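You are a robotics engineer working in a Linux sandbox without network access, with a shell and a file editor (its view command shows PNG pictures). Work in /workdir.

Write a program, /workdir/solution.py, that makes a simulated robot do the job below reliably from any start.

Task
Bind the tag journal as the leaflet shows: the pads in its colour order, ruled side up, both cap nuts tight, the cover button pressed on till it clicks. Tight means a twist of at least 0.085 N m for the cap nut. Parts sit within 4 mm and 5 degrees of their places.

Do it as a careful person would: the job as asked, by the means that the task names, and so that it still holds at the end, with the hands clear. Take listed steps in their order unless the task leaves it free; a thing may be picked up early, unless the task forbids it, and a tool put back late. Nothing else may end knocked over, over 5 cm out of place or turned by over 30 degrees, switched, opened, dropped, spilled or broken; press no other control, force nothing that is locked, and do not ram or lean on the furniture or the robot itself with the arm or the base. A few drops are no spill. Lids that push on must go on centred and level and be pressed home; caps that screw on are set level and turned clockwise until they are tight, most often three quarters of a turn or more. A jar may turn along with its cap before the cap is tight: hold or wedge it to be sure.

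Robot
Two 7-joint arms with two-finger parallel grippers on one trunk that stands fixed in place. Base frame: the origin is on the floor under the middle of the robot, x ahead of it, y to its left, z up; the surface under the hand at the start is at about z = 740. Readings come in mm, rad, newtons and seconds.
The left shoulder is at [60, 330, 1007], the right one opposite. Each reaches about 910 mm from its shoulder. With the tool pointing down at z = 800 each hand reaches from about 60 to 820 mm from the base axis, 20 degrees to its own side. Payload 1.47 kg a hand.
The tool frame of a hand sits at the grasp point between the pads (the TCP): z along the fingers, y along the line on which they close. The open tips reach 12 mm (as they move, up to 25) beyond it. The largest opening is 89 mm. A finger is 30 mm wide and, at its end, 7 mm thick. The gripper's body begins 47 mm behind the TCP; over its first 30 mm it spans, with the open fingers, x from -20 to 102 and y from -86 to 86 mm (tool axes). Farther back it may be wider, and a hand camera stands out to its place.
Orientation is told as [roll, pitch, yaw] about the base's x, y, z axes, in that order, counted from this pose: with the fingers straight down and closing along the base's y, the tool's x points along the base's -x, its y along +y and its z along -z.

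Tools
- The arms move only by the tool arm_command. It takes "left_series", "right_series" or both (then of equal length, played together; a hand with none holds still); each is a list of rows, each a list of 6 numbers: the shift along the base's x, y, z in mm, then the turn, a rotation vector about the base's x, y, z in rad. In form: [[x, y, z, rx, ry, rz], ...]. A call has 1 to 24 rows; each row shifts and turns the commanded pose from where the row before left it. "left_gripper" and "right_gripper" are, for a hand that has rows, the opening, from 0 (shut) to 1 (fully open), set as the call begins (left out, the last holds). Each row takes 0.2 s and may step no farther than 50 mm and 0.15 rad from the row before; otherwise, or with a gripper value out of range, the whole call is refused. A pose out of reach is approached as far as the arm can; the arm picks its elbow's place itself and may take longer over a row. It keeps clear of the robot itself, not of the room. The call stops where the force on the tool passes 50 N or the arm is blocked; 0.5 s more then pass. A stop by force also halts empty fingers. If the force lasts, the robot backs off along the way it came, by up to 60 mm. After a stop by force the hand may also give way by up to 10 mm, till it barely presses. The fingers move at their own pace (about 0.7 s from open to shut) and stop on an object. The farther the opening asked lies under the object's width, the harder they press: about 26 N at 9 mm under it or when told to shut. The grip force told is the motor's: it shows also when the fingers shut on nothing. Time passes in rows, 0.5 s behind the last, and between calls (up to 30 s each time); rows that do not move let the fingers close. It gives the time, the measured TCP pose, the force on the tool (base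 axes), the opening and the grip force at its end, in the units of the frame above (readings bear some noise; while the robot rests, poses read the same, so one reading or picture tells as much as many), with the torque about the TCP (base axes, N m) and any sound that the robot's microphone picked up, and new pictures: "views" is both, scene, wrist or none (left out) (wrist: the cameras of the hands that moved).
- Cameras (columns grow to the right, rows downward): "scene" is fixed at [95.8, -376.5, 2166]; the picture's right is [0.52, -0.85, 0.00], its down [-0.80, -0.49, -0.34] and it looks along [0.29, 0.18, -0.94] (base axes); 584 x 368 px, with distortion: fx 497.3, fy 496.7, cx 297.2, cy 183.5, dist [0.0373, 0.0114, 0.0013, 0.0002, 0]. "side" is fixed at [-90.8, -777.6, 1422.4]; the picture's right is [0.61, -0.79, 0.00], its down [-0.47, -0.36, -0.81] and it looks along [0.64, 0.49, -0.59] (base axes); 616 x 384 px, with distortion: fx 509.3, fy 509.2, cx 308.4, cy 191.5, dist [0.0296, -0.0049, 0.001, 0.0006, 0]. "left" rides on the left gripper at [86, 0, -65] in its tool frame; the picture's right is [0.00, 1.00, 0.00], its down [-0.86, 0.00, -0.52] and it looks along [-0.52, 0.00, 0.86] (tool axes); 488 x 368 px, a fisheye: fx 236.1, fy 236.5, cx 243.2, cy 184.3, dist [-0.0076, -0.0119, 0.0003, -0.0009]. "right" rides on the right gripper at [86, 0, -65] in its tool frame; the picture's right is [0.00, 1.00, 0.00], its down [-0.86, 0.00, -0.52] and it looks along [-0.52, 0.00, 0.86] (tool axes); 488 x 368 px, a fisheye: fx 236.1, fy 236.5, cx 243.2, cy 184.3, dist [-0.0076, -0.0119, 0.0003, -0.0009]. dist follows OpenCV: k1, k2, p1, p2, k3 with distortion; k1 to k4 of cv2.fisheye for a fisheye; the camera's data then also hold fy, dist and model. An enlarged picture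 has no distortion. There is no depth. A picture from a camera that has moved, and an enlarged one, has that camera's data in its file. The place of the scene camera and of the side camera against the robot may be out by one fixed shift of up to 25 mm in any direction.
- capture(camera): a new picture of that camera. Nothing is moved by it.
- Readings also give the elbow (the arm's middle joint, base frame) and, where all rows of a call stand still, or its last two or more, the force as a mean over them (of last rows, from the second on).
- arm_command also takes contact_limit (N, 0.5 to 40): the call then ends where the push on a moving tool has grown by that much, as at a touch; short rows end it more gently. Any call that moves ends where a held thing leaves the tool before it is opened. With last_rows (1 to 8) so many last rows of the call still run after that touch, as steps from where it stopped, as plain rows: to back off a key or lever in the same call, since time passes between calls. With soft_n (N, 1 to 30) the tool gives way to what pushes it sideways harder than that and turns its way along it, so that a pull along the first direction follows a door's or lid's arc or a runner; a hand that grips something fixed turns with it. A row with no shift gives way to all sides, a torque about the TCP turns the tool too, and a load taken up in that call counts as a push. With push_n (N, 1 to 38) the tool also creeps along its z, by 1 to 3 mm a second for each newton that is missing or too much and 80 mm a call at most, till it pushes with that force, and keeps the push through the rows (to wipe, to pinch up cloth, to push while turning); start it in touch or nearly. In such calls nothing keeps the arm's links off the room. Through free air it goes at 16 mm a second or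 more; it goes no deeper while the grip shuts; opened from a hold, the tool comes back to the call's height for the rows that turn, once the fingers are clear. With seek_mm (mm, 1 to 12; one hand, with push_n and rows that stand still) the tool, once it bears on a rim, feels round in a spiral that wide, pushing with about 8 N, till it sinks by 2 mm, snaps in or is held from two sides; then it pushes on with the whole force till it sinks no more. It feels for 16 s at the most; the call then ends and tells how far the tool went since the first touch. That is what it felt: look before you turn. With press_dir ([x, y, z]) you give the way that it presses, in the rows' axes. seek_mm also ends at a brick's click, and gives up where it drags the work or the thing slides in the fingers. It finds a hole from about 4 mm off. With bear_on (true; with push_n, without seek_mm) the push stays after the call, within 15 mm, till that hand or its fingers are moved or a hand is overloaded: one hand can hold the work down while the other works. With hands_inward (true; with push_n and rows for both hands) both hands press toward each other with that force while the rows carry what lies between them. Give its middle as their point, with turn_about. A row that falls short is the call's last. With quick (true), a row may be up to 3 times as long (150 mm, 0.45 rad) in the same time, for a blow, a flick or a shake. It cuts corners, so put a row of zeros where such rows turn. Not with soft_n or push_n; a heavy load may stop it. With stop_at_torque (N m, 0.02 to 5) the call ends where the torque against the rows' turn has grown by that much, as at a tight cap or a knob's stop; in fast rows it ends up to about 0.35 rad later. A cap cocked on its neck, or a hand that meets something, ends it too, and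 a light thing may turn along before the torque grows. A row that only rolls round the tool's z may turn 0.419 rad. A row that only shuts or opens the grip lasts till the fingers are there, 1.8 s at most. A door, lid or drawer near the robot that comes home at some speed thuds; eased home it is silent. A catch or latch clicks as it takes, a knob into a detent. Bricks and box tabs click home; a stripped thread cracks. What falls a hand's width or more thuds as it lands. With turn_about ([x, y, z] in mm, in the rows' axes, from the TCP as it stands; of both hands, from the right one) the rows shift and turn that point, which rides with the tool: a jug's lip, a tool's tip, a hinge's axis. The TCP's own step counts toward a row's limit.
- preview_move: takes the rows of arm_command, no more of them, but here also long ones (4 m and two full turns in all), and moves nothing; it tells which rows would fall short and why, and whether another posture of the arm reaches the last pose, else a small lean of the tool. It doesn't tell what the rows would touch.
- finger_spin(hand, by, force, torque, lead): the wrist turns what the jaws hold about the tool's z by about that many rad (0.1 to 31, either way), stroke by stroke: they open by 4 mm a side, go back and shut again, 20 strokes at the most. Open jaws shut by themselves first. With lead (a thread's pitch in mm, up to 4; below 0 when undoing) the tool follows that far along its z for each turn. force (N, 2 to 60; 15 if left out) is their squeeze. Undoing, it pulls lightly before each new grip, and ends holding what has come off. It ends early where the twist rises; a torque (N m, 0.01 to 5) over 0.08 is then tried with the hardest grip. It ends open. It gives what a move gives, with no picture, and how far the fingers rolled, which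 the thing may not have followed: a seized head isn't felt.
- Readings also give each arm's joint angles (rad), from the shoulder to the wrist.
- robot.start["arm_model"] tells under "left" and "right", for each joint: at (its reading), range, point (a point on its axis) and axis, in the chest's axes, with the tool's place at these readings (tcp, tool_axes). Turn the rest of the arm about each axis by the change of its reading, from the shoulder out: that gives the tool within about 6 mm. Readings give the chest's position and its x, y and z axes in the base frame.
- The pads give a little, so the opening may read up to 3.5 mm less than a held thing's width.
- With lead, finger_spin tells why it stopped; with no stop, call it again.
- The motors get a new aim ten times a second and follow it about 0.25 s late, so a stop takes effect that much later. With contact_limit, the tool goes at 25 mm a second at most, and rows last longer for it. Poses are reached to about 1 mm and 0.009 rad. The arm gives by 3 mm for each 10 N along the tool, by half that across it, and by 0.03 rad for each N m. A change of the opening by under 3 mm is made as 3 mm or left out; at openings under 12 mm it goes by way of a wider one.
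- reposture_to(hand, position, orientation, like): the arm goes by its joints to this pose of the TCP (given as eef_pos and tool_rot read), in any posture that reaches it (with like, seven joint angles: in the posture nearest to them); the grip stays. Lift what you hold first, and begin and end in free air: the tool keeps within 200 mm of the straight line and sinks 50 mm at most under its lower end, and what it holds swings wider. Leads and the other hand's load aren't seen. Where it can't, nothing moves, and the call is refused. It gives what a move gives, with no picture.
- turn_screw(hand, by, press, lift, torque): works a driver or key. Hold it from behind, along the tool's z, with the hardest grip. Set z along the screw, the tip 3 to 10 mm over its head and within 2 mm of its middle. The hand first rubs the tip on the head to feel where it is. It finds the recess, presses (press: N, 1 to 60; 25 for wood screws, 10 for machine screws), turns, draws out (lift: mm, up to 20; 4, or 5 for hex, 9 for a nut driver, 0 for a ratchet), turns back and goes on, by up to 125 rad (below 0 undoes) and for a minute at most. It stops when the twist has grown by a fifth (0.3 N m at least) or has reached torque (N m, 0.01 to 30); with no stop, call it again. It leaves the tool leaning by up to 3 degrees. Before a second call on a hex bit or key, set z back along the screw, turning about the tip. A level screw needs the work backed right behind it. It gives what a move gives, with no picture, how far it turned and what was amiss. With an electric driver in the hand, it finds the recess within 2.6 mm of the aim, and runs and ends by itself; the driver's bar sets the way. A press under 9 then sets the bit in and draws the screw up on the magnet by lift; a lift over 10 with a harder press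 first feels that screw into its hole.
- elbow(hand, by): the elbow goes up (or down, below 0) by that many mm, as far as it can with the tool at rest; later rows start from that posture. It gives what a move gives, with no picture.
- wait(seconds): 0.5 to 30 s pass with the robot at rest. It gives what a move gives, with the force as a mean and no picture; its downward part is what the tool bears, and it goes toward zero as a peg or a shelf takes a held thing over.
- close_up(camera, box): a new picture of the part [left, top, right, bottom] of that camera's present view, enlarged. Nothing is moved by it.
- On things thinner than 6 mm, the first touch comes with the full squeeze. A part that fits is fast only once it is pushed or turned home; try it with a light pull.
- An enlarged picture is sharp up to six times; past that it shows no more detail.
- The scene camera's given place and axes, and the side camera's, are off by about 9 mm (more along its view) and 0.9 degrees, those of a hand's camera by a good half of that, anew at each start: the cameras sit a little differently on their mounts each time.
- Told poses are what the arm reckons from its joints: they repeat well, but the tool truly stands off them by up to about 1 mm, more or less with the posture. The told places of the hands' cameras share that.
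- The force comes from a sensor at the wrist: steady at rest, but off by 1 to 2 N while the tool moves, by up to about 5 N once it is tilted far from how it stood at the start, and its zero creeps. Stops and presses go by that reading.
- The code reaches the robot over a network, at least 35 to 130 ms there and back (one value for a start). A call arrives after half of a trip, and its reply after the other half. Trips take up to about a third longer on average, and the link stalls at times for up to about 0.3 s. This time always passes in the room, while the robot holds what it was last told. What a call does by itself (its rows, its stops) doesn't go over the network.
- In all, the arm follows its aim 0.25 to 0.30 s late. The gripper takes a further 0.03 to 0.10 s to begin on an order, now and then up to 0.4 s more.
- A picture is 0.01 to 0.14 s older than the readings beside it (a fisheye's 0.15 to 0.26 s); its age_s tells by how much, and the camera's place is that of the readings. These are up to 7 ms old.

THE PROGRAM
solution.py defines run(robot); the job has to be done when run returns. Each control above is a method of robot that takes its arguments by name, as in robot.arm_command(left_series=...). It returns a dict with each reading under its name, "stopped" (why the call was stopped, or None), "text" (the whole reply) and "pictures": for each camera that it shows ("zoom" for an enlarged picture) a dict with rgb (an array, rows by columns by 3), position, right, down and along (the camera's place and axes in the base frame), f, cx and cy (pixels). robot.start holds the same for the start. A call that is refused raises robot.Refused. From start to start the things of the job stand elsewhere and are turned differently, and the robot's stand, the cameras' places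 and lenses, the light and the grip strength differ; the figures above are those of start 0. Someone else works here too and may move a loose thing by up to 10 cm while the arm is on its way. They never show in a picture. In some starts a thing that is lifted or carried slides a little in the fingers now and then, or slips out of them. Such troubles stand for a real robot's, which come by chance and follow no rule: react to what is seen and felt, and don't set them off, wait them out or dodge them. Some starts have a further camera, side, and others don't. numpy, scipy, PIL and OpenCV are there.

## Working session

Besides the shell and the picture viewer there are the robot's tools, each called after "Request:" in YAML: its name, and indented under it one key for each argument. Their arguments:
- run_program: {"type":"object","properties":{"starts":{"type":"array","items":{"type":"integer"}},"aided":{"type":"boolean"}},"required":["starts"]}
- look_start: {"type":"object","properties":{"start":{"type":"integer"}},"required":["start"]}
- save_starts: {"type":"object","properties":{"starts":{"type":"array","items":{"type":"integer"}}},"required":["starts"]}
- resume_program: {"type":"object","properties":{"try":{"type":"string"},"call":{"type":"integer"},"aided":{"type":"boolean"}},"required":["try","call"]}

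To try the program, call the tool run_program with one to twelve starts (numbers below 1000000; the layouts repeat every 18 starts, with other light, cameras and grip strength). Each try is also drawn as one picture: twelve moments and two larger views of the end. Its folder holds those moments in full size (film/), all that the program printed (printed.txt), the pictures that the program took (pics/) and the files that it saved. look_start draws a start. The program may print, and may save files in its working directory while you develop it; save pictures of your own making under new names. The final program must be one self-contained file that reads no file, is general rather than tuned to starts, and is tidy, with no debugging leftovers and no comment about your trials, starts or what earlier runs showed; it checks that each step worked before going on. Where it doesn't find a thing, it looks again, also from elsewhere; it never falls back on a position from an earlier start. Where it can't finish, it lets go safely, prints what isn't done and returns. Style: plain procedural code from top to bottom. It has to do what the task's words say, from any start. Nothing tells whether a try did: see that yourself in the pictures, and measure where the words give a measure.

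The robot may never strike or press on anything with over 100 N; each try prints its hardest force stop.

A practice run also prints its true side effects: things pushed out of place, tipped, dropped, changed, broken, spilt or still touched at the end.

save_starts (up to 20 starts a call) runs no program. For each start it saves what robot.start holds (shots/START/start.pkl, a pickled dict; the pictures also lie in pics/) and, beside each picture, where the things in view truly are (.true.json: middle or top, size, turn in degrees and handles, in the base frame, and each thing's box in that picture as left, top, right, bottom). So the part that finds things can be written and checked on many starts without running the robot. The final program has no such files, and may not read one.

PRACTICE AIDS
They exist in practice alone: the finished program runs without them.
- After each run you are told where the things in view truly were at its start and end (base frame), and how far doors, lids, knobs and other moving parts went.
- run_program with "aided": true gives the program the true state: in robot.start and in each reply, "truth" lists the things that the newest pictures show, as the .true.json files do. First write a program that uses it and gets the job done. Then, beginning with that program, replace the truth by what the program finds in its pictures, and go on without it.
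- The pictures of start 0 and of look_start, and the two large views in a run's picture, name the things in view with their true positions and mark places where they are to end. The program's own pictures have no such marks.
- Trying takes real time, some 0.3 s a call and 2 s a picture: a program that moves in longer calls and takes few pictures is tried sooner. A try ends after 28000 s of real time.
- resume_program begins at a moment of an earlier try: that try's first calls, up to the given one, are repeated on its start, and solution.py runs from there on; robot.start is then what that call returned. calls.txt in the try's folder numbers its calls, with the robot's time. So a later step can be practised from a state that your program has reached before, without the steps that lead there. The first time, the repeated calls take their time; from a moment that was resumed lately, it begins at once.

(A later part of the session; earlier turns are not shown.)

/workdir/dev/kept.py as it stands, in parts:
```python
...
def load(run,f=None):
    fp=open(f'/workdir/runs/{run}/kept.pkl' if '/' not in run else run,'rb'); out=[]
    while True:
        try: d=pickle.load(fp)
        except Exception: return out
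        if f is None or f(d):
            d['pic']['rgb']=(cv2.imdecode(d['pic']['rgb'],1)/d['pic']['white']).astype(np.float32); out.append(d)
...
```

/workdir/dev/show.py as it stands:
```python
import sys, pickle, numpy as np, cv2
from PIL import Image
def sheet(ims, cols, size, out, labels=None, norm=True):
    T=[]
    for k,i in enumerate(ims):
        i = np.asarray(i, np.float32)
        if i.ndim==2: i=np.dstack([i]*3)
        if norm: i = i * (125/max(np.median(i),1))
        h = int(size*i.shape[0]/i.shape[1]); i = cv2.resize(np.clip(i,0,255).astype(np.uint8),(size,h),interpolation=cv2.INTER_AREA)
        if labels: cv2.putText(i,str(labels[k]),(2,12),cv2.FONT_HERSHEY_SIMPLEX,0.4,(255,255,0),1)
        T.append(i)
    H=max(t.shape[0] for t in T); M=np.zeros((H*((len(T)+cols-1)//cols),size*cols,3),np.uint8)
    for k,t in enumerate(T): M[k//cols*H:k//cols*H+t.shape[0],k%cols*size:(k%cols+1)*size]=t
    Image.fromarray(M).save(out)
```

Request:
run_program:
  starts: [3,12,14,7]

```text
start 3: the program ran to its end; ended at 2215 s after 1205 calls; force stops 3, the hardest at 53 N; side effects: none; picture: runs/019_start3/film.png
truly, at the start (base frame, mm): paper pad middle [457.0, 99.0, 757.0], turned -73.0 degrees; paper pad middle [504.0, -418.0, 757.0], turned -83.0 degrees; paper pad middle [516.0, -67.0, 757.0], turned -71.0 degrees; paper pad middle [430.0, 182.0, 757.0], turned -73.0 degrees; paper pad middle [524.0, -593.0, 757.0], turned -83.0 degrees; paper pad middle [496.0, -330.0, 757.0], turned -82.0 degrees; paper pad middle [485.0, 15.0, 757.0], turned -73.0 degrees; cover board middle [513.0, -505.0, 758.0], turned -83.0 degrees; binding strip middle [665.0, 31.0, 756.0], turned -80.0 degrees; cap nut middle [717.0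, -122.0, 747.0], turned 1.0 degrees; cap nut middle [701.0, -306.0, 747.0], turned 178.0 degrees; cover button middle [729.0, -261.0, 746.0], turned 125.0 degrees; back board middle [565.0, -200.0, 783.0], turned -90.0 degrees; paper rest middle [470.0, 56.0, 747.0], turned -72.0 degrees; paper rest middle [505.0, -462.0, 747.0], turned -83.0 degrees; fittings board middle [672.0, -4.0, 747.0], turned -80.0 degrees
truly, at the end (base frame, mm): paper pad middle [314.0, -620.0, 747.0], turned -77.0 degrees; paper pad middle [314.0, -619.0, 753.0], turned -78.0 degrees; paper pad middle [314.0, -618.0, 759.0], turned -78.0 degrees; paper pad middle [315.0, -621.0, 765.0], turned -76.0 degrees; paper pad middle [315.0, -621.0, 771.0], turned -76.0 degrees; paper pad middle [314.0, -621.0, 777.0], turned -76.0 degrees; paper pad middle [315.0, -621.0, 783.0], turned -76.0 degrees; cover board middle [314.0, -622.0, 790.0], turned -75.0 degrees; binding strip middle [374.0, -606.0, 792.0], turned -75.0 degrees; cap nut middle [378.0, -624.0, 802.0], turned -48.0 degrees; cap nut middle [370.0, -588.0, 802.0], turned 165.0 degrees; cover button middle [280.0, -631.0, 796.0], turned 14.0 degrees; back board middle [314.0, -620.0, 771.0], turned -77.0 degrees; paper rest middle [505.0, -462.0, 747.0], turned -83.0 degrees; fittings board middle [697.0, -500.0, 743.0], turned -90.0 degrees
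pad 3: the fingers did not close on it
pad 3: the fingers did not close on it
cover: its holes do not go over the posts
cover: its holes do not go over the posts
cover: its holes do not go over the posts
cover: its holes do not go over the posts
cover: stopped in row 3 (left hand): the held thing left the tool
cover: its holes do not go over the posts
cover: its holes do not go over the posts
cover: its holes do not go over the posts
button: stopped in row 3 (right hand): the held thing left the tool
button: it does not sit in the fingers as it should
button: the stud is not seen
button: stopped in row 8 (right hand): the force on the tool passed its limit at 51 N (the readings are from after the stop)
button: it is not found
button: the fingers did not close on it
button: stopped in row 14 (right hand): the force on the tool passed its limit at 50 N (the readings are from after the stop)
button: the fingers did not close on it
button: stopped in row 16 (right hand): the force on the tool passed its limit at 53 N (the readings are from after the stop)
Not done: button

start 12: the program ran to its end; ended at 1324 s after 640 calls; force stops 3, the hardest at 78 N; side effects: none; picture: runs/019_start12/film.png
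truly, at the start (base frame, mm): paper pad middle [496.0, 114.0, 757.0], turned -102.0 degrees; paper pad middle [478.0, -438.0, 757.0], turned -75.0 degrees; paper pad middle [467.0, -60.0, 757.0], turned -100.0 degrees; paper pad middle [512.0, 200.0, 757.0], turned -102.0 degrees; paper pad middle [525.0, -608.0, 757.0], turned -75.0 degrees; paper pad middle [457.0, -353.0, 757.0], turned -74.0 degrees; paper pad middle [479.0, 27.0, 757.0], turned -102.0 degrees; cover board middle [501.0, -523.0, 758.0], turned -75.0 degrees; binding strip middle [641.0, 20.0, 756.0], turned -81.0 degrees; cap nut middle [615.0, -42.0, 747.0], turned 95.0 degrees; cap nut middle [750.0, -361.0, 747.0], turned -62.0 degrees; cover button middle [686.0, -288.0, 746.0], turned -71.0 degrees; back board middle [565.0, -200.0, 783.0], turned -90.0 degrees; paper rest middle [486.0, 71.0, 747.0], turned -101.0 degrees; fittings board middle [647.0, -15.0, 747.0], turned -81.0 degrees; paper rest middle [487.0, -481.0, 747.0], turned -75.0 degrees
truly, at the end (base frame, mm): paper pad middle [476.0, -195.0, 762.0], turned -94.0 degrees; paper pad middle [475.0, -195.0, 768.0], turned -95.0 degrees; paper pad middle [474.0, -195.0, 774.0], turned -95.0 degrees; paper pad middle [473.0, -195.0, 780.0], turned -95.0 degrees; paper pad middle [472.0, -195.0, 785.0], turned -95.0 degrees; paper pad middle [471.0, -195.0, 791.0], turned -95.0 degrees; paper pad middle [469.0, -195.0, 797.0], turned -95.0 degrees; cover board middle [467.0, -195.0, 804.0], turned -94.0 degrees; binding strip middle [527.0, -200.0, 818.0], turned -94.0 degrees; cap nut middle [527.0, -182.0, 828.0], turned -171.0 degrees; cap nut middle [524.0, -218.0, 827.0], turned -33.0 degrees; cover button middle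 [432.0, -193.0, 803.0], turned -63.0 degrees; paper rest middle [487.0, -481.0, 747.0], turned -75.0 degrees; fittings board middle [697.0, -500.0, 743.0], turned -90.0 degrees; back board middle [471.0, -194.0, 786.0], turned -95.0 degrees
cover: its holes do not go over the posts
button: it does not sit in the fingers as it should
button: stopped in row 4 (right hand): the held thing left the tool
button: the fingers did not close on it
button: stopped in row 5 (right hand): the held thing left the tool
button: stopped in row 18 (right hand): the force on the tool passed its limit at 50 N (the readings are from after the stop)
button: the fingers did not close on it
button: stopped in row 3 (right hand): the force on the tool passed its limit at 78 N (the readings are from after the stop)
button: stopped in row 3 (right hand): the force on the tool passed its limit at 53 N (the readings are from after the stop)
button: the fingers did not close on it
Not done: button

start 14: the program ran to its end; ended at 1299 s after 610 calls; force stops 0; side effects: none; picture: runs/019_start14/film.png
truly, at the start (base frame, mm): paper pad middle [618.0, 144.0, 757.0], turned -91.0 degrees; paper pad middle [647.0, -423.0, 757.0], turned -80.0 degrees; paper pad middle [621.0, -32.0, 757.0], turned -89.0 degrees; paper pad middle [619.0, 232.0, 757.0], turned -91.0 degrees; paper pad middle [676.0, -596.0, 757.0], turned -80.0 degrees; paper pad middle [634.0, -335.0, 757.0], turned -79.0 degrees; paper pad middle [618.0, 56.0, 757.0], turned -91.0 degrees; cover board middle [661.0, -509.0, 758.0], turned -80.0 degrees; binding strip middle [862.0, 112.0, 756.0], turned -90.0 degrees; cap nut middle [706.0, -123.0, 747.0], turned 155.0 degrees; cap nut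 middle [534.0, -225.0, 747.0], turned 41.0 degrees; cover button middle [764.0, -297.0, 746.0], turned 168.0 degrees; paper rest middle [617.0, 100.0, 747.0], turned -90.0 degrees; back board middle [665.0, -200.0, 783.0], turned -90.0 degrees
truly, at the end (base frame, mm): paper pad middle [667.0, -199.0, 759.0], turned -89.0 degrees; paper pad middle [666.0, -199.0, 765.0], turned -90.0 degrees; paper pad middle [666.0, -196.0, 771.0], turned -92.0 degrees; paper pad middle [666.0, -199.0, 777.0], turned -90.0 degrees; paper pad middle [666.0, -199.0, 783.0], turned -90.0 degrees; paper pad middle [666.0, -197.0, 789.0], turned -91.0 degrees; paper pad middle [667.0, -199.0, 795.0], turned -90.0 degrees; cover board middle [665.0, -199.0, 802.0], turned -90.0 degrees; binding strip middle [728.0, -199.0, 804.0], turned 90.0 degrees; cap nut middle [728.0, -217.0, 814.0], turned 54.0 degrees; cap nut middle [728.0, -181.0, 814.0], turned 14.0 degrees; cover button middle [630.0, -199.0, 808.0], turned -167.0 degrees; paper rest middle [651.0, -467.0, 747.0], turned -80.0 degrees
pad 3: the fingers did not close on it
cover: it could not be brought to its place
cover: its holes do not go over the posts
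cover: stopped in row 5 (right hand): the held thing left the tool
The journal is bound.

start 7: the program ran to its end; ended at 1273 s after 634 calls; force stops 0; side effects: none; picture: runs/019_start7/film.png
truly, at the start (base frame, mm): paper pad middle [493.0, 117.0, 757.0], turned -101.0 degrees; paper pad middle [492.0, -409.0, 757.0], turned -112.0 degrees; paper pad middle [467.0, -58.0, 757.0], turned -98.0 degrees; paper pad middle [507.0, 203.0, 757.0], turned -101.0 degrees; paper pad middle [425.0, -572.0, 757.0], turned -112.0 degrees; paper pad middle [528.0, -329.0, 757.0], turned -111.0 degrees; paper pad middle [478.0, 30.0, 757.0], turned -101.0 degrees; cover board middle [458.0, -491.0, 758.0], turned -112.0 degrees; binding strip middle [635.0, 40.0, 756.0], turned -61.0 degrees; cap nut middle [687.0, -197.0, 747.0], turned -116.0 degrees; cap nut middle [702.0, -99.0, 747.0], turned -156.0 degrees; cover button middle [668.0, -622.0, 750.0], turned -80.0 degrees; paper rest middle [484.0, 74.0, 747.0], turned -100.0 degrees; back board middle [565.0, -200.0, 783.0], turned -90.0 degrees; paper rest middle [472.0, -449.0, 747.0], turned -112.0 degrees
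truly, at the end (base frame, mm): paper pad middle [565.0, -200.0, 759.0], turned -90.0 degrees; paper pad middle [565.0, -200.0, 765.0], turned -90.0 degrees; paper pad middle [565.0, -197.0, 771.0], turned -92.0 degrees; paper pad middle [566.0, -198.0, 777.0], turned -91.0 degrees; paper pad middle [565.0, -197.0, 783.0], turned -92.0 degrees; paper pad middle [566.0, -198.0, 789.0], turned -91.0 degrees; paper pad middle [566.0, -199.0, 795.0], turned -90.0 degrees; cover board middle [565.0, -199.0, 802.0], turned -90.0 degrees; binding strip middle [626.0, -200.0, 804.0], turned -90.0 degrees; cap nut middle [627.0, -182.0, 814.0], turned -115.0 degrees; cap nut middle [627.0, -218.0, 814.0], turned 178.0 degrees; cover button middle [530.0, -199.0, 808.0], turned -133.0 degrees; paper rest middle [472.0, -449.0, 747.0], turned -112.0 degrees; fittings board middle [678.0, -541.0, 743.0], turned -79.0 degrees
pad 3: the fingers did not close on it
pad 3: the fingers did not close on it
pad 5: the fingers did not close on it
cover: its holes do not go over the posts
cover: the fingers did not close on it
cover: its holes do not go over the posts
first cap nut: it is not down and tight
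The journal is bound.
```

```bash
cd /workdir; for r in 3 12 7; do echo == $r; grep -v "  go\|  park" runs/019_start$r/log.txt | awk '/pin stud/{f=1} f' | head -22 | cut -c1-220; done
```

```text
== 3
1878 pin stud [ 529.7  -198.68  805.  ] 0.83 0.6
1880 pin stud [ 529.38 -198.84  805.  ] 0.83 0.82
1884 inspect button [ 728.77 -259.05  748.  ] [array([ 728.63, -260.76,  748.  ,    0.  ])]
1890 measure button [ 729.02 -261.46  751.35    0.     -0.21   -0.02] [0.59 0.56 0.6  0.66]
1890 grasp button 2.91 right [ 732.34 -260.9   774.44    0.01    0.24   -0.02] False
1898 SETBACK button stopped in row 3 (right hand): the held thing left the tool
1907 inspect button [ 729.02 -261.46  748.  ] [array([ 730.45, -263.17,  748.  ,    0.  ])]
1913 measure button [ 731.49 -263.64  746.59    0.     -0.03    0.  ] [0.57 0.55 0.57 0.46]
1913 grasp button 0.81 right [ 732.01 -263.72  765.85    2.36    0.02    0.02] True
1922 pick button right [ 732.01 -263.72  765.85    2.36    0.02    0.02] 0.15 21.6
1928 in hand button [  2.07  -0.85 -17.65  -0.    -0.17  -0.  ] [ 2.18 -0.43  1.86 -0.   -0.17 -0.  ] [0.73 0.7  0.72 0.53 0.45 0.63 0.73]
1928 SETBACK button it does not sit in the fingers as it should
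1934 aside right [ 400.   -140.    765.31    0.7    -0.      0.  ] 0.19
1945 inspect button [ 400.14 -140.43  748.  ] [array([ 400.  , -140.57,  748.  ,    0.  ])]
1948 measure button [ 400.4  -141.76  746.72    0.     -0.04   -0.01] [0.86]
1948 grasp button 0.0 right [ 401.23 -141.56  765.96    0.52   -0.04    0.01] True
1954 pick button right [ 401.23 -141.56  765.96    0.52   -0.04    0.01] -0.26 21.9
1957 in hand button [ -1.04  -1.05 -18.32   0.     0.02   0.  ] [-0.48 -1.01  1.11 -0.    0.02 -0.  ] [0.73 0.72 0.78 0.53 0.48 0.7  0.6 ]
1960 line up [-0.29 -0.13  9.47] [-0.    0.01  0.  ]
1961 lower -0.83 True
1963 push 13 [ 531.6  -197.8   827.2    -0.      0.01    0.  ] ['chest position: [-0.4, -0.2, 1006.8]', 'chest axes: [[1.0, 0.0, 0.0003], [0.0, 1.0, 0.0], [-0.0003, 0.0, 1.0]]']
1966 push 20 [ 531.9 -197.5  827.    -0.     0.     0. ] ['chest position: [-0.6, -0.1, 1006.8]', 'chest axes: [[1.0, 0.0, 0.0006], [0.0, 1.0, -0.0001], [-0.0006, 0.0001, 1.0]]']
== 12
1034 pin stud [ 531.22 -201.04  805.  ] 0.77 0.68
1038 inspect button [ 686.91 -289.39  748.  ] [array([ 686.76, -286.39,  748.  ,    0.  ])]
1041 measure button [ 687.53 -287.66  748.72    0.     -0.18    0.04] [0.62 0.71 0.61 0.5 ]
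1041 grasp button 0.01 right [ 691.03 -288.35  767.65   -0.     -0.18    0.04] True
1049 pick button right [ 691.03 -288.35  767.65   -0.     -0.18    0.04] 1.05 22.0
1052 in hand button [ -2.25   0.52 -22.14   0.     0.19  -0.03] [-2.17  0.81 -1.51  0.    0.19 -0.03] [0.53 0.55 0.58 0.45 0.5  0.8  0.4 ]
1052 SETBACK button it does not sit in the fingers as it should
1058 aside right [ 400.  -160.   765.3    0.7    0.     0. ] 2.9
1070 inspect button [ 400.17 -160.24  748.  ] [array([ 400.03, -158.81,  748.  ,    0.  ]), array([447.17, -40.95, 748.  ,   0.  ])]
1074 measure button [ 400.56 -160.02  747.84    0.     -0.02   -0.  ] [0.81 0.78 0.78 0.52]
1074 grasp button 0.01 right [ 400.85 -159.98  767.1     0.52   -0.01    0.01] True
1080 pick button right [ 400.85 -159.98  767.1     0.52   -0.01    0.01] 0.4 22.0
1083 in hand button [  3.     0.39 -20.78   0.     0.01  -0.02] [ 2.33  0.59 -1.23  0.    0.01 -0.01] [0.63 0.72 0.53 0.73 0.35 0.63 0.52]
1085 line up [-0.05 -0.32  9.32] [ 0.   -0.   -0.01]
1086 lower -0.48 True
1088 push 13 [ 530.2  -200.7   827.6     0.      0.     -0.01] ['chest position: [-0.3, 0.2, 1006.9]', 'chest axes: [[1.0, 0.0, 0.0003], [0.0, 1.0, -0.0001], [-0.0003, 0.0001, 1.0]]']
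1090 push 20 [ 531.2  -200.4   827.2     0.      0.01   -0.  ] ['chest position: [-0.5, 0.3, 1006.9]', 'chest axes: [[1.0, 0.0, 0.0005], [0.0, 1.0, -0.0001], [-0.0005, 0.0001, 1.0]]']
1093 push 28 [ 531.6  -199.9   827.     -0.      0.01   -0.  ] ['chest position: [-0.6, -0.1, 1006.9]', 'chest axes: [[1.0, 0.0, 0.0007], [0.0, 1.0, -0.0001], [-0.0007, 0.0001, 1.0]]']
1095 pin stud [ 534.45 -193.05  805.  ] 0.2 0.67
1097 pin stud [ 537.53 -193.19  805.  ] 0.15 0.52
1099 pin stud [ 527.17 -209.21  805.  ] 0.13 0.87
1100 SETBACK button stopped in row 4 (right hand): the held thing left the tool
== 7
1235 pin stud [ 530.81 -198.77  805.  ] 0.81 0.7
1240 inspect button [ 670.63 -622.24  748.  ] [array([ 668.92, -622.39,  748.  ,    0.  ])]
1243 measure button [ 668.9  -622.29  752.58    0.      0.14    0.19] [0.71 0.74 0.69 0.64]
1243 grasp button 0.29 right [ 666.26 -625.98  771.3     0.79    0.23    0.04] True
1250 pick button right [ 666.26 -625.98  771.3     0.79    0.23    0.04] 0.1 22.0
1256 in hand button [  0.98   1.1  -18.21   0.     0.07   0.02] [0.74 1.58 1.08 0.   0.07 0.02] [0.67 0.45 0.57 0.4  0.53 0.68 0.52]
1261 line up [ 0.49 -0.33  9.12] [0. 0. 0.]
1262 lower 3.53 True
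1264 push 13 [ 530.8  -199.7   827.9     0.      0.01    0.  ] ['chest axes: [[1.0, 0.0, 0.0003], [0.0, 1.0, -0.0001], [-0.0003, 0.0001, 1.0]]', 'heard: snap']
```

```bash
cd /workdir && grep -v "  go\|  park" runs/019_start3/log.txt | awk '/inspect pad 3/{f=1} f' | head -24 | cut -c1-200; echo ...; grep -v "  go\|  park\| pin " runs/019_start3/log.txt | awk '/inspect cover/{f=1} f' | head -40 | cut -c1-200
```

```text
209 inspect pad 3 [517.24 -68.28 756.  ] [array([517.24, -68.28, 756.  ,   0.37])]
209 measure pad [515.86 -67.24 758.99   0.35  -0.     0.  ] [1.]
209 grasp pad 3 0.02 right [519.24 -66.1  775.15   0.35  -0.     0.  ] True
215 pick pad right [519.24 -66.1  775.15   0.35  -0.     0.  ] 0.15 56.1
218 in hand pad [ -3.66  -1.01 -17.48   0.     0.02   0.01] [ 0.53 -1.38 -1.15  0.    0.02  0.  ] [0.76 0.8 ]
219 line up [ 0.1   0.07 51.66] [ 0. -0.  0.]
222 lower -1.04 True
228 inspect pad 3 [ 565.69 -199.12  776.  ] [array([ 565.69, -199.12,  776.  ,    0.  ])]
228 measure pad [ 562.26 -199.46  779.36    0.      0.      0.25] [0.78 0.79 0.79 0.79]
228 grasp pad 3 1.3 right [ 565.69 -203.84  796.5     0.      0.      0.25] True
235 pick pad right [ 565.69 -203.84  796.5     0.      0.      0.25] -0.1 47.7
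236 SETBACK pad 3 the fingers did not close on it
245 inspect pad 3 [ 562.26 -199.46  776.  ] [array([ 562.26, -195.46,  776.  ,   -0.05])]
245 measure pad [ 561.92 -197.7   783.88   -0.03    0.      0.36] [0.73 0.72 0.72 0.74]
245 grasp pad 3 3.36 right [ 585.66 -204.74  800.47   -0.03    0.      0.36] False
251 pick pad right [ 585.66 -204.74  800.47   -0.03    0.      0.36] -0.47 48.3
253 SETBACK pad 3 the fingers did not close on it
262 inspect pad 3 [ 561.92 -197.7   776.  ] [array([ 565.92, -197.7 ,  776.  ,   -0.05])]
262 measure pad [ 565.7  -196.27  772.78   -0.03    0.      0.01] [0.76 0.75 0.92]
262 seated pad [ 0.    2.85 -1.22 -0.03  0.    0.01]
264 pin post [ 627.47 -217.4   813.  ] 0.82 1.0
266 pin post [ 627.15 -181.15  813.  ] 0.86 1.0
266 journal [ 627.31 -199.27  774.      0.01    0.      0.  ] 36.24
271 inspect pad 4 [429.24 183.72 756.  ] [array([429.24, 183.72, 756.  ,   0.31])]
...
395 inspect cover [ 512.57 -505.59  756.  ] [array([ 511.43, -506.73,  756.  ,    0.1 ]), array([ 453.43, -515.02,  756.  ,    0.16])]
395 measure cover [ 513.61 -505.73  756.34    0.12   -0.      0.01] [0.94]
395 grasp cover 0.05 right [ 517.65 -505.33  774.12    0.12   -0.      0.01] True
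401 pick cover right [ 517.65 -505.33  774.12    0.12   -0.      0.01] -0.22 57.9
404 in hand cover [ -3.39  -1.07 -17.41  -0.    -0.     0.01] [-0.04 -1.12  0.26  0.   -0.    0.  ] [0.84]
410 line up [-0.37 -0.42 21.58] [-0.   -0.    0.01]
412 lower -1.6 True
417 inspect cover [ 565.42 -199.17  806.  ] [array([ 564.28, -196.17,  806.  ,    0.  ])]
417 measure cover [ 565.5  -198.04  800.11   -0.     -0.      0.  ] [1.]
417 grasp cover 4.17 right [ 590.55 -198.2   819.34   -0.     -0.      0.  ] False
423 pick cover right [ 590.55 -198.2   819.34   -0.     -0.      0.  ] 0.16 57.9
428 aside right [ 360.   -160.    761.53    0.     -0.      0.  ] 0.37
441 inspect cover [ 334.55 -159.76  756.  ] [array([ 333.41, -160.9 ,  756.  ,    0.  ])]
441 measure cover [ 334.39 -160.21  742.37    0.      0.      0.  ] [1.]
441 grasp cover 0.31 right [ 330.36 -160.28  760.16    3.14   -0.     -0.  ] True
452 pick cover right [ 330.36 -160.28  760.16    3.14   -0.     -0.  ] -0.16 57.9
459 in hand cover [ -4.17  -1.31 -19.46   6.29  -0.     0.  ] [-0.44 -0.98 -0.02  0.01 -0.    0.  ] [0.87]
464 line up [-0.03 -0.41 21.85] [ 6.28  0.   -0.  ]
466 lower 14.79 True
470 journal [ 626.51 -199.29  798.     -0.      0.      0.  ] 35.85
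472 in hand cover [ -4.86  -1.19 -19.47   6.29   0.    -0.01] [-0.69  0.12 -0.01  0.    0.01 -0.01] [0.81]
477 line up [-0.68 -0.03 22.98] [6.28 0.01 0.  ]
478 lower 15.34 True
482 journal [ 626.63 -199.37  798.     -0.01    0.      0.  ] 36.33
484 in hand cover [ -4.27  -0.88 -19.25   6.29   0.01  -0.01] [ 0.59  0.32  0.22 -0.    0.    0.  ] [0.85]
489 line up [-0.18  0.59 21.99] [6.28 0.   0.  ]
490 lower 15.29 True
494 journal [ 626.67 -199.46  798.     -0.      0.      0.  ] 35.91
494 SETBACK cover its holes do not go over the posts
500 aside right [ 360.   -160.    761.59    0.7    -0.01    0.  ] 0.51
512 inspect cover [ 357.21 -163.5   756.  ] [array([ 356.07, -164.64,  756.  ,    0.68])]
512 measure cover [ 357.32 -163.37  742.13    0.71   -0.01    0.  ] [0.88]
512 grasp cover 2.14 left [ 354.41 -165.98  759.94   -2.43    0.01   -0.  ] False
527 pick cover left [ 354.41 -165.98  759.94   -2.43    0.01   -0.  ] -0.34 57.9
534 aside left [320.   -40.   761.55  -0.7    0.     0.  ] 0.35
548 inspect cover [316.97 -39.13 756.  ] [array([319.97, -40.28, 756.  ,  -0.68])]
548 measure cover [317.8  -38.43 742.18  -0.69   0.     0.01] [1.]
548 grasp cover 0.16 right [314.64 -35.95 759.97   2.45  -0.    -0.01] True
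560 pick cover right [314.64 -35.95 759.97   2.45  -0.    -0.01] 0.03 57.9
565 in hand cover [ -4.31  -1.14 -19.07   0.01  -0.     0.  ] [-0.08 -1.87  0.45  0.   -0.    0.  ] [0.76 0.78 0.79 0.68 0.76 0.79 0.81]
```

```bash
cd /workdir && grep -h "heard" runs/019_start*/log.txt | sed -E 's/\[[-0-9. ]+\] ([0-9.]+) \[/ w=\1 [/' | cut -c1-260 | head; grep -A12 "lower -0.48" runs/019_start12/log.txt | sed -E 's/\[[-0-9. ]+\] ([0-9.]+) \[/ w=\1 [/' | cut -c1-170; for r in 3 12 14 7; do grep -E "measure nut|in hand nut|seated nut|stance|blob|ends|grasp.*nut|aside.* 1.1 |rolled" runs/019_start$r/log.txt | grep -v 12.00 | sed -E "s/'chest axes.*\]\]', //" | cut -c1-170; echo; done; python3 dev/kept.py 019_start12 1030 1090 "d['tag']=='fit'"
```

```text
1086   go right [ 528.6  -201.2   830.8     0.     -0.     -0.01]  w=22.0 [2.6, -0.9, -4.9] stopped in row 3 (right hand): the force on the tool changed by as much as was asked; the commanded pose now l ['heard: snap']
1207   go right [ 438.3  -198.7   821.9     2.88   -0.05   -0.06]  w=45.6 [-2.8, -1.5, 3.3] stopped in row 3 (right hand): the force on the tool passed its limit at 78 N (the readings are from after the ['heard: pop']
1299   go right [ 442.1  -184.4   825.3     2.88    0.11    0.19]  w=42.4 [-0.9, -1.9, 3.7] stopped in row 3 (right hand): the force on the tool passed its limit at 53 N (the readings are from after the ['heard: snap']
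1292 push 13 [ 629.5 -199.   828.7    0.     0.     0. ] ['chest axes: [[1.0, 0.0, 0.0004], [0.0, 1.0, 0.0], [-0.0004, 0.0, 1.0]]', 'heard: snap']
1961   go right [ 530.4 -198.4  828.    -0.     0.     0. ]  w=21.9 [-0.1, 0.9, -1.7] stopped in row 3 (right hand): the force on the tool changed by as much as was asked; the commanded pose now l ['heard: snap']
1264 push 13 [ 530.8  -199.7   827.9     0.      0.01    0.  ] ['chest axes: [[1.0, 0.0, 0.0003], [0.0, 1.0, -0.0001], [-0.0003, 0.0001, 1.0]]', 'heard: snap']
143 lower -0.48 True
144   go right [ 571.5  -200.    778.9     0.01   -0.02    0.  ]  w=56.0 [-0.2, -0.5, 0.1] None []
146   go right [ 571.5  -200.    778.9     0.01   -0.02    0.  ]  w=66.0 [0.0, -0.4, 0.1] None []
147   go right [ 571.   -200.2   875.7     0.01   -0.02    0.  ]  w=66.0 [0.2, -0.4, -0.3] None []
149   go right [ 497.   -204.2   879.6     0.      0.24   -0.01]  w=88.8 [0.1, -0.3, 0.0] None []
149 inspect pad 1 [ 566.79 -199.76  764.  ] [array([ 566.79, -199.76,  764.  ,    0.  ])]
149 measure pad [ 567.07 -200.47  761.62    0.     -0.     -0.  ] [0.88]
149 seated pad [ 0.28 -0.71 -0.38  0.   -0.   -0.  ]
151   go right [ 541.  -221.2  880.9   -0.    -0.     0. ]  w=88.8 [-0.1, -0.2, 0.1] None []
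151 pin post [ 628.74 -217.76  813.  ] 0.93 0.92
153   go right [ 539.7 -184.8  880.9   -0.    -0.     0. ]  w=88.8 [0.2, -0.3, -0.1] None []
153 pin post [ 628.87 -181.66  813.  ] 0.86 0.95
153 journal [ 628.8  -199.71  762.     -0.      0.      0.  ] 36.1
--
1086 lower -0.48 True
1088 push 13 [ 530.2  -200.7   827.6     0.      0.     -0.01] ['chest position: [-0.3, 0.2, 1006.9]', 'chest axes: [[1.0, 0.0, 0.0003], [0.0, 1.0, -0.0001], [-0.0003, 0.
1090 push 20 [ 531.2  -200.4   827.2     0.      0.01   -0.  ] ['chest position: [-0.5, 0.3, 1006.9]', 'chest axes: [[1.0, 0.0, 0.0005], [0.0, 1.0, -0.0001], [-0.0005, 0.
1093 push 28 [ 531.6  -199.9   827.     -0.      0.01   -0.  ] ['chest position: [-0.6, -0.1, 1006.9]', 'chest axes: [[1.0, 0.0, 0.0007], [0.0, 1.0, -0.0001], [-0.0007, 0
1095   go right [ 439.5  -207.1   866.1    -0.     -0.01   -0.  ]  w=22.0 [0.1, -1.0, -3.9] None []
1095 pin stud [ 534.45 -193.05  805.  ] 0.2 0.67
1097   go right [ 441.7 -205.4  857.6    0.    -0.     0. ]  w=22.0 [0.1, -1.1, -3.7] None []
1097 pin stud [ 537.53 -193.19  805.  ] 0.15 0.52
1099   go right [ 441.9 -205.1  891.5    0.    -0.     0. ]  w=22.0 [0.1, -1.2, -3.9] None []
1099 pin stud [ 527.17 -209.21  805.  ] 0.13 0.87
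1100   go right [ 442.8 -204.9  880.1    0.     0.     0. ]  w=12.7 [0.2, -1.2, -0.2] stopped in row 4 (right hand): the held thing left the tool; the commanded pose is n
1100 SETBACK button stopped in row 4 (right hand): the held thing left the tool
1101   go right [ 443.1 -204.4  935.2    0.     0.     0. ]  w=12.7 [0.0, -1.1, -0.2] None []
1505 blob 147.52 7.03
1505 stance 0.01 0.1
1505 measure nut [ 701.31 -306.02  752.05    0.     -0.      0.01] [1.]
1505 grasp first cap nut 0.02 right [ 701.37 -306.24  768.31    0.26    0.      0.01] True
1516 in hand nut [ -0.15  -1.24 -16.56   0.     0.    -0.01] [-0.04 -2.02 -0.1   0.    0.   -0.01] [0.93]
1681 spin [ 627.5  -182.    834.5    -0.27    0.     -0.  ] ['fingers rolled: 1.623', 'strokes: 4', 'stopped: the twist at the wrist rose to the torque asked for']
1682 seated nut [-0.53 -1.85 -1.07  0.    0.    0.  ] 0.97
1695 blob 143.1 6.94
1695 stance 0.01 0.09
1695 measure nut [ 717.19 -122.43  751.9     0.     -0.      0.01] [0.98]
1695 grasp second cap nut 0.05 right [ 717.21 -122.6   768.17    0.79    0.01    0.01] True
1705 in hand nut [ -0.26  -1.13 -15.5    0.    -0.    -0.  ] [-0.5  -0.54  0.3  -0.    0.    0.  ] [0.93]
1873 spin [ 627.5  -218.2   833.7    -0.33   -0.      0.  ] ['fingers rolled: 1.623', 'strokes: 4', 'stopped: the twist at the wrist rose to the torque asked for']
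1875 seated nut [-0.27 -0.73 -1.34  0.    0.    0.  ] 0.97

602 blob 180.28 8.68
602 stance 0.27 -0.04
602 ends 176 127
602 grasp first cap nut 2.25 left [606.23 -42.35 766.27  -3.06  -0.     0.  ] False
628 aside left [320.    60.   764.83   0.7    1.1    0.  ] 1.77
648 blob 139.2 6.86
648 stance 0.01 -0.2
648 measure nut [326.24  65.81 752.28   0.     0.    -0.  ] [1.]
648 grasp first cap nut 0.01 right [326.24  65.83 768.55   1.05  -0.    -0.  ] True
659 in hand nut [ -0.15   0.64 -16.31  -0.    -0.    -0.  ] [-0.22  1.37 -0.39 -0.    0.    0.  ] [0.92]
667 in hand nut [  0.09   0.35 -16.23  -0.    -0.02  -0.  ] [ 0.24 -0.29  0.07 -0.   -0.02  0.  ] [0.9]
839 spin [ 627.4  -181.3   834.3    -0.64   -0.01    0.  ] ['fingers rolled: 2.985', 'strokes: 5', 'stopped: the twist at the wrist rose to the torque asked for']
840 seated nut [-0.1  -0.11 -0.88  0.    0.    0.  ] 1.0
855 blob 144.86 7.04
855 stance 0.01 0.1
855 measure nut [ 750.83 -360.    753.73    0.      0.01   -0.  ] [1.]
855 grasp second cap nut 0.07 right [ 750.61 -359.97  769.99   -0.79    0.01    0.01] True
865 in hand nut [  0.31   0.71 -17.74   0.    -0.    -0.01] [ 0.33  0.66 -1.26  0.   -0.   -0.01] [0.92]
1029 spin [ 628.1  -217.6   834.7    -0.29   -0.      0.  ] ['fingers rolled: 1.623', 'strokes: 4', 'stopped: the twist at the wrist rose to the torque asked for']
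1030 seated nut [ 0.15  0.61 -0.53  0.    0.    0.  ] 0.93

853 blob 142.22 6.91
853 stance 0.01 -0.05
853 measure nut [ 534.02 -224.44  753.14    0.     -0.      0.01] [0.96]
853 grasp first cap nut 0.0 right [ 534.06 -224.62  769.41    0.26    0.      0.01] True
864 in hand nut [ -0.81   0.53 -17.18  -0.     0.01  -0.  ] [-0.65  0.8  -0.73  0.    0.   -0.01] [1.]
1029 spin [ 727.1  -181.7   836.7    -0.04   -0.     -0.  ] ['fingers rolled: 1.466', 'strokes: 3', 'stopped: the twist at the wrist rose to the torque asked for']
1030 seated nut [-0.03 -0.28 -0.06  0.    0.    0.  ] 0.93
1047 blob 280.64 14.0
1055 blob 147.02 7.06
1055 stance 0.0 0.04
1055 measure nut [ 705.79 -123.23  751.05    0.      0.01    0.01] [0.94]
1055 grasp second cap nut 0.13 right [ 705.69 -123.44  767.32    1.57    0.01   -0.01] True
1068 in hand nut [ -1.32   0.58 -15.82   0.    -0.02   0.  ] [-1.23  0.46  0.73 -0.   -0.02 -0.  ] [0.97]
1232 spin [ 726.4  -217.1   838.9     0.68    0.     -0.  ] ['fingers rolled: 1.92', 'strokes: 3', 'stopped: the twist at the wrist rose to the torque asked for']
1234 seated nut [-0.67  0.63 -0.66  0.    0.    0.  ] 1.0

835 blob 142.68 6.92
835 stance 0.02 0.01
835 measure nut [ 687.83 -197.53  753.21    0.      0.09    0.11] [0.69 0.68 0.68 0.7 ]
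835 grasp first cap nut 0.04 right [ 686.36 -199.36  769.3     0.      0.09    0.11] True
845 in hand nut [ -0.65   0.69 -16.62   0.    -0.08  -0.02] [-0.09  0.95 -0.23  0.   -0.08 -0.02] [0.92]
1001 spin [ 628.3  -182.1   835.2    -2.18   -0.     -0.01] ['fingers rolled: 1.047', 'strokes: 3', 'stopped: it turns too hard, or the strokes slip, at about 0.10 N m']
1003 seated nut [ 0.17 -0.06  0.45  0.    0.    0.  ] 0.9
1015 blob 154.94 7.29
1015 stance 0.01 0.08
1015 measure nut [ 628.55 -181.56  820.      0.      0.03   -0.  ] [0.83 0.83 0.83 0.81]
1015 grasp first cap nut 5.36 right [ 628.02 -181.51  836.26    1.57   -0.     -0.03] True
1036 spin [ 628.6  -181.9   836.6     1.32    0.01    0.  ] ['fingers rolled: 0.017', 'strokes: 2', 'stopped: the twist at the wrist rose to the torque asked for']
1038 seated nut [-0.75  0.13  0.27  0.    0.    0.  ] 0.92
1057 blob 143.94 7.01
1057 stance 0.01 0.07
1057 measure nut [702.44 -99.19 754.24   0.     0.01   0.  ] [0.95]
1057 grasp second cap nut 0.01 right [702.22 -99.26 770.51   0.26   0.01   0.  ] True
1066 in hand nut [ -0.21   0.37 -17.62   0.     0.    -0.  ] [-0.26  0.26 -1.15 -0.    0.    0.  ] [0.9]
1230 spin [ 627.5  -218.1   835.2    -0.38   -0.      0.  ] ['fingers rolled: 1.623', 'strokes: 4', 'stopped: the twist at the wrist rose to the torque asked for']
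1232 seated nut [-0.22 -0.48  0.25  0.    0.    0.  ] 0.95
```

```bash
cd /workdir && grep -H "calibrate right" runs/01[89]_start*/log.txt | cut -c1-200; for r in runs/01[89]_start*; do echo $r $(grep "in hand" $r/log.txt | sed -E 's/[][]/ /g' | awk '{s+=$6;n++} END{print s/n}'); done; grep -B6 "at 78 N" runs/019_start12/log.txt | head -8 | sed -E 's/\[[-0-9. ]+\] ([0-9.]+) \[/ w=\1 [/' | cut -c1-170; python3 - <<'E'
import pickle
C=pickle.load(open('/workdir/tmp/CAL.pkl','rb'))
import numpy as np; np.set_printoptions(suppress=True,precision=4)
for k in list(C)[:0]: print(k)
print({k:C[k] for k in C if (k[0] if isinstance(k,tuple) else k) in (3,7,12,14)})
E
```

```text
runs/018_start12/log.txt:96 calibrate right 7 [467.48 -59.6  759.01  -0.17  -0.    -0.  ] 1.0 [-3.45 -2.66  2.83 -8.16  4.94  0.6 ]
runs/018_start14/log.txt:97 calibrate right 7 [ 633.08 -335.16  759.1     0.19   -0.     -0.  ] 0.99 [-9.24 -1.64 -6.32  4.61  4.72 -0.86]
runs/018_start3/log.txt:93 calibrate right 7 [515.77 -67.1  758.75   0.35  -0.     0.  ] 0.98 [ 0.69  8.2   4.13 -0.94 -6.37 -3.33]
runs/018_start7/log.txt:94 calibrate right 7 [ 528.48 -329.34  759.45   -0.37    0.     -0.  ] 0.98 [-1.91  0.49  7.55 -1.66 -0.68 -0.76]
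runs/019_start12/log.txt:110 calibrate right 7 [467.41 -59.71 759.14  -0.17   0.     0.  ] 0.97 [-3.46 -2.47  2.73 -6.7   4.8   2.16]
runs/019_start14/log.txt:110 calibrate right 7 [ 633.06 -335.19  758.71    0.19    0.     -0.  ] 0.99 [-9.5  -1.52 -5.88  5.3   4.33  3.87]
runs/019_start3/log.txt:107 calibrate right 7 [515.77 -66.96 758.84   0.35  -0.    -0.  ] 0.99 [  2.15   7.81   3.84  -2.86 -12.8   -4.25]
runs/019_start7/log.txt:107 calibrate right 7 [ 528.58 -329.21  759.33   -0.37    0.01    0.  ] 0.99 [-2.89  1.    7.96  1.44  1.59  5.21]
runs/018_start12 0.420909
runs/018_start14 -0.09
runs/018_start3 -0.493846
runs/018_start7 -0.388889
runs/019_start12 0.45381
runs/019_start14 0.543
runs/019_start3 -1.1422
runs/019_start7 0.627917
1196   go right [ 361.5  -230.8   834.1     0.33    0.24   -0.  ]  w=88.8 [0.1, -1.0, -0.2] None []
1196 inspect button [ 426.43 -203.38  748.  ] [array([ 429.43, -198.81,  748.  ,    0.  ])]
1199   go right [ 331.1  -187.6   833.8     0.33    0.25    0.  ]  w=88.8 [0.1, -1.1, 0.1] None []
1199 measure button [ 431.74 -199.92  739.02    0.      0.04    0.05] [0.48 0.42 0.54 0.45]
1199 grasp button 3.84 right [ 430.99 -200.79  758.24    2.88   -0.03   -0.05] True
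1206   go right [ 433.   -200.    844.7     2.88   -0.03   -0.06]  w=33.5 [0.5, -0.7, 0.1] None []
1207   go right [ 438.3  -198.7   821.9     2.88   -0.05   -0.06]  w=45.6 [-2.8, -1.5, 3.3] stopped in row 3 (right hand): the force on the tool passed its limit at 78 N 
1207 SETBACK button stopped in row 3 (right hand): the force on the tool passed its limit at 78 N (the readings are from after the stop)
{(3, 'left'): array([ 1.2447,  0.5313, -1.763 ,  0.0085, -0.004 , -0.0014]), (3, 'right'): array([ 0.6587,  7.9328,  2.42  , -0.0038, -0.0072, -0.001 ]), (7, 'left'): array([-0.4372,  0.5543,  0.9322, -0.0026,  0.0001, -0.0007]), (7, 'right'): array([-2.9281,  0.559 ,  7.2714, -0.0016,  0.003 ,  0.0005]), (12, 'left'): array([ 2.3974,  1.8977,  1.3486, -0.0034, -0.0003, -0.0001]), (12, 'right'): array([-0.8821, -1.6466,  2.1068, -0.0034, -0.0078,  0.0021]), (14, 'left'): array([-1.2551,  4.4915, -8.3203, -0.0042, -0.0085, -0.0029]), (14, 'right'): array([-9.7802, -1.2125, -7.0508,  0.0054,  0.0071, -0.0002])}
```

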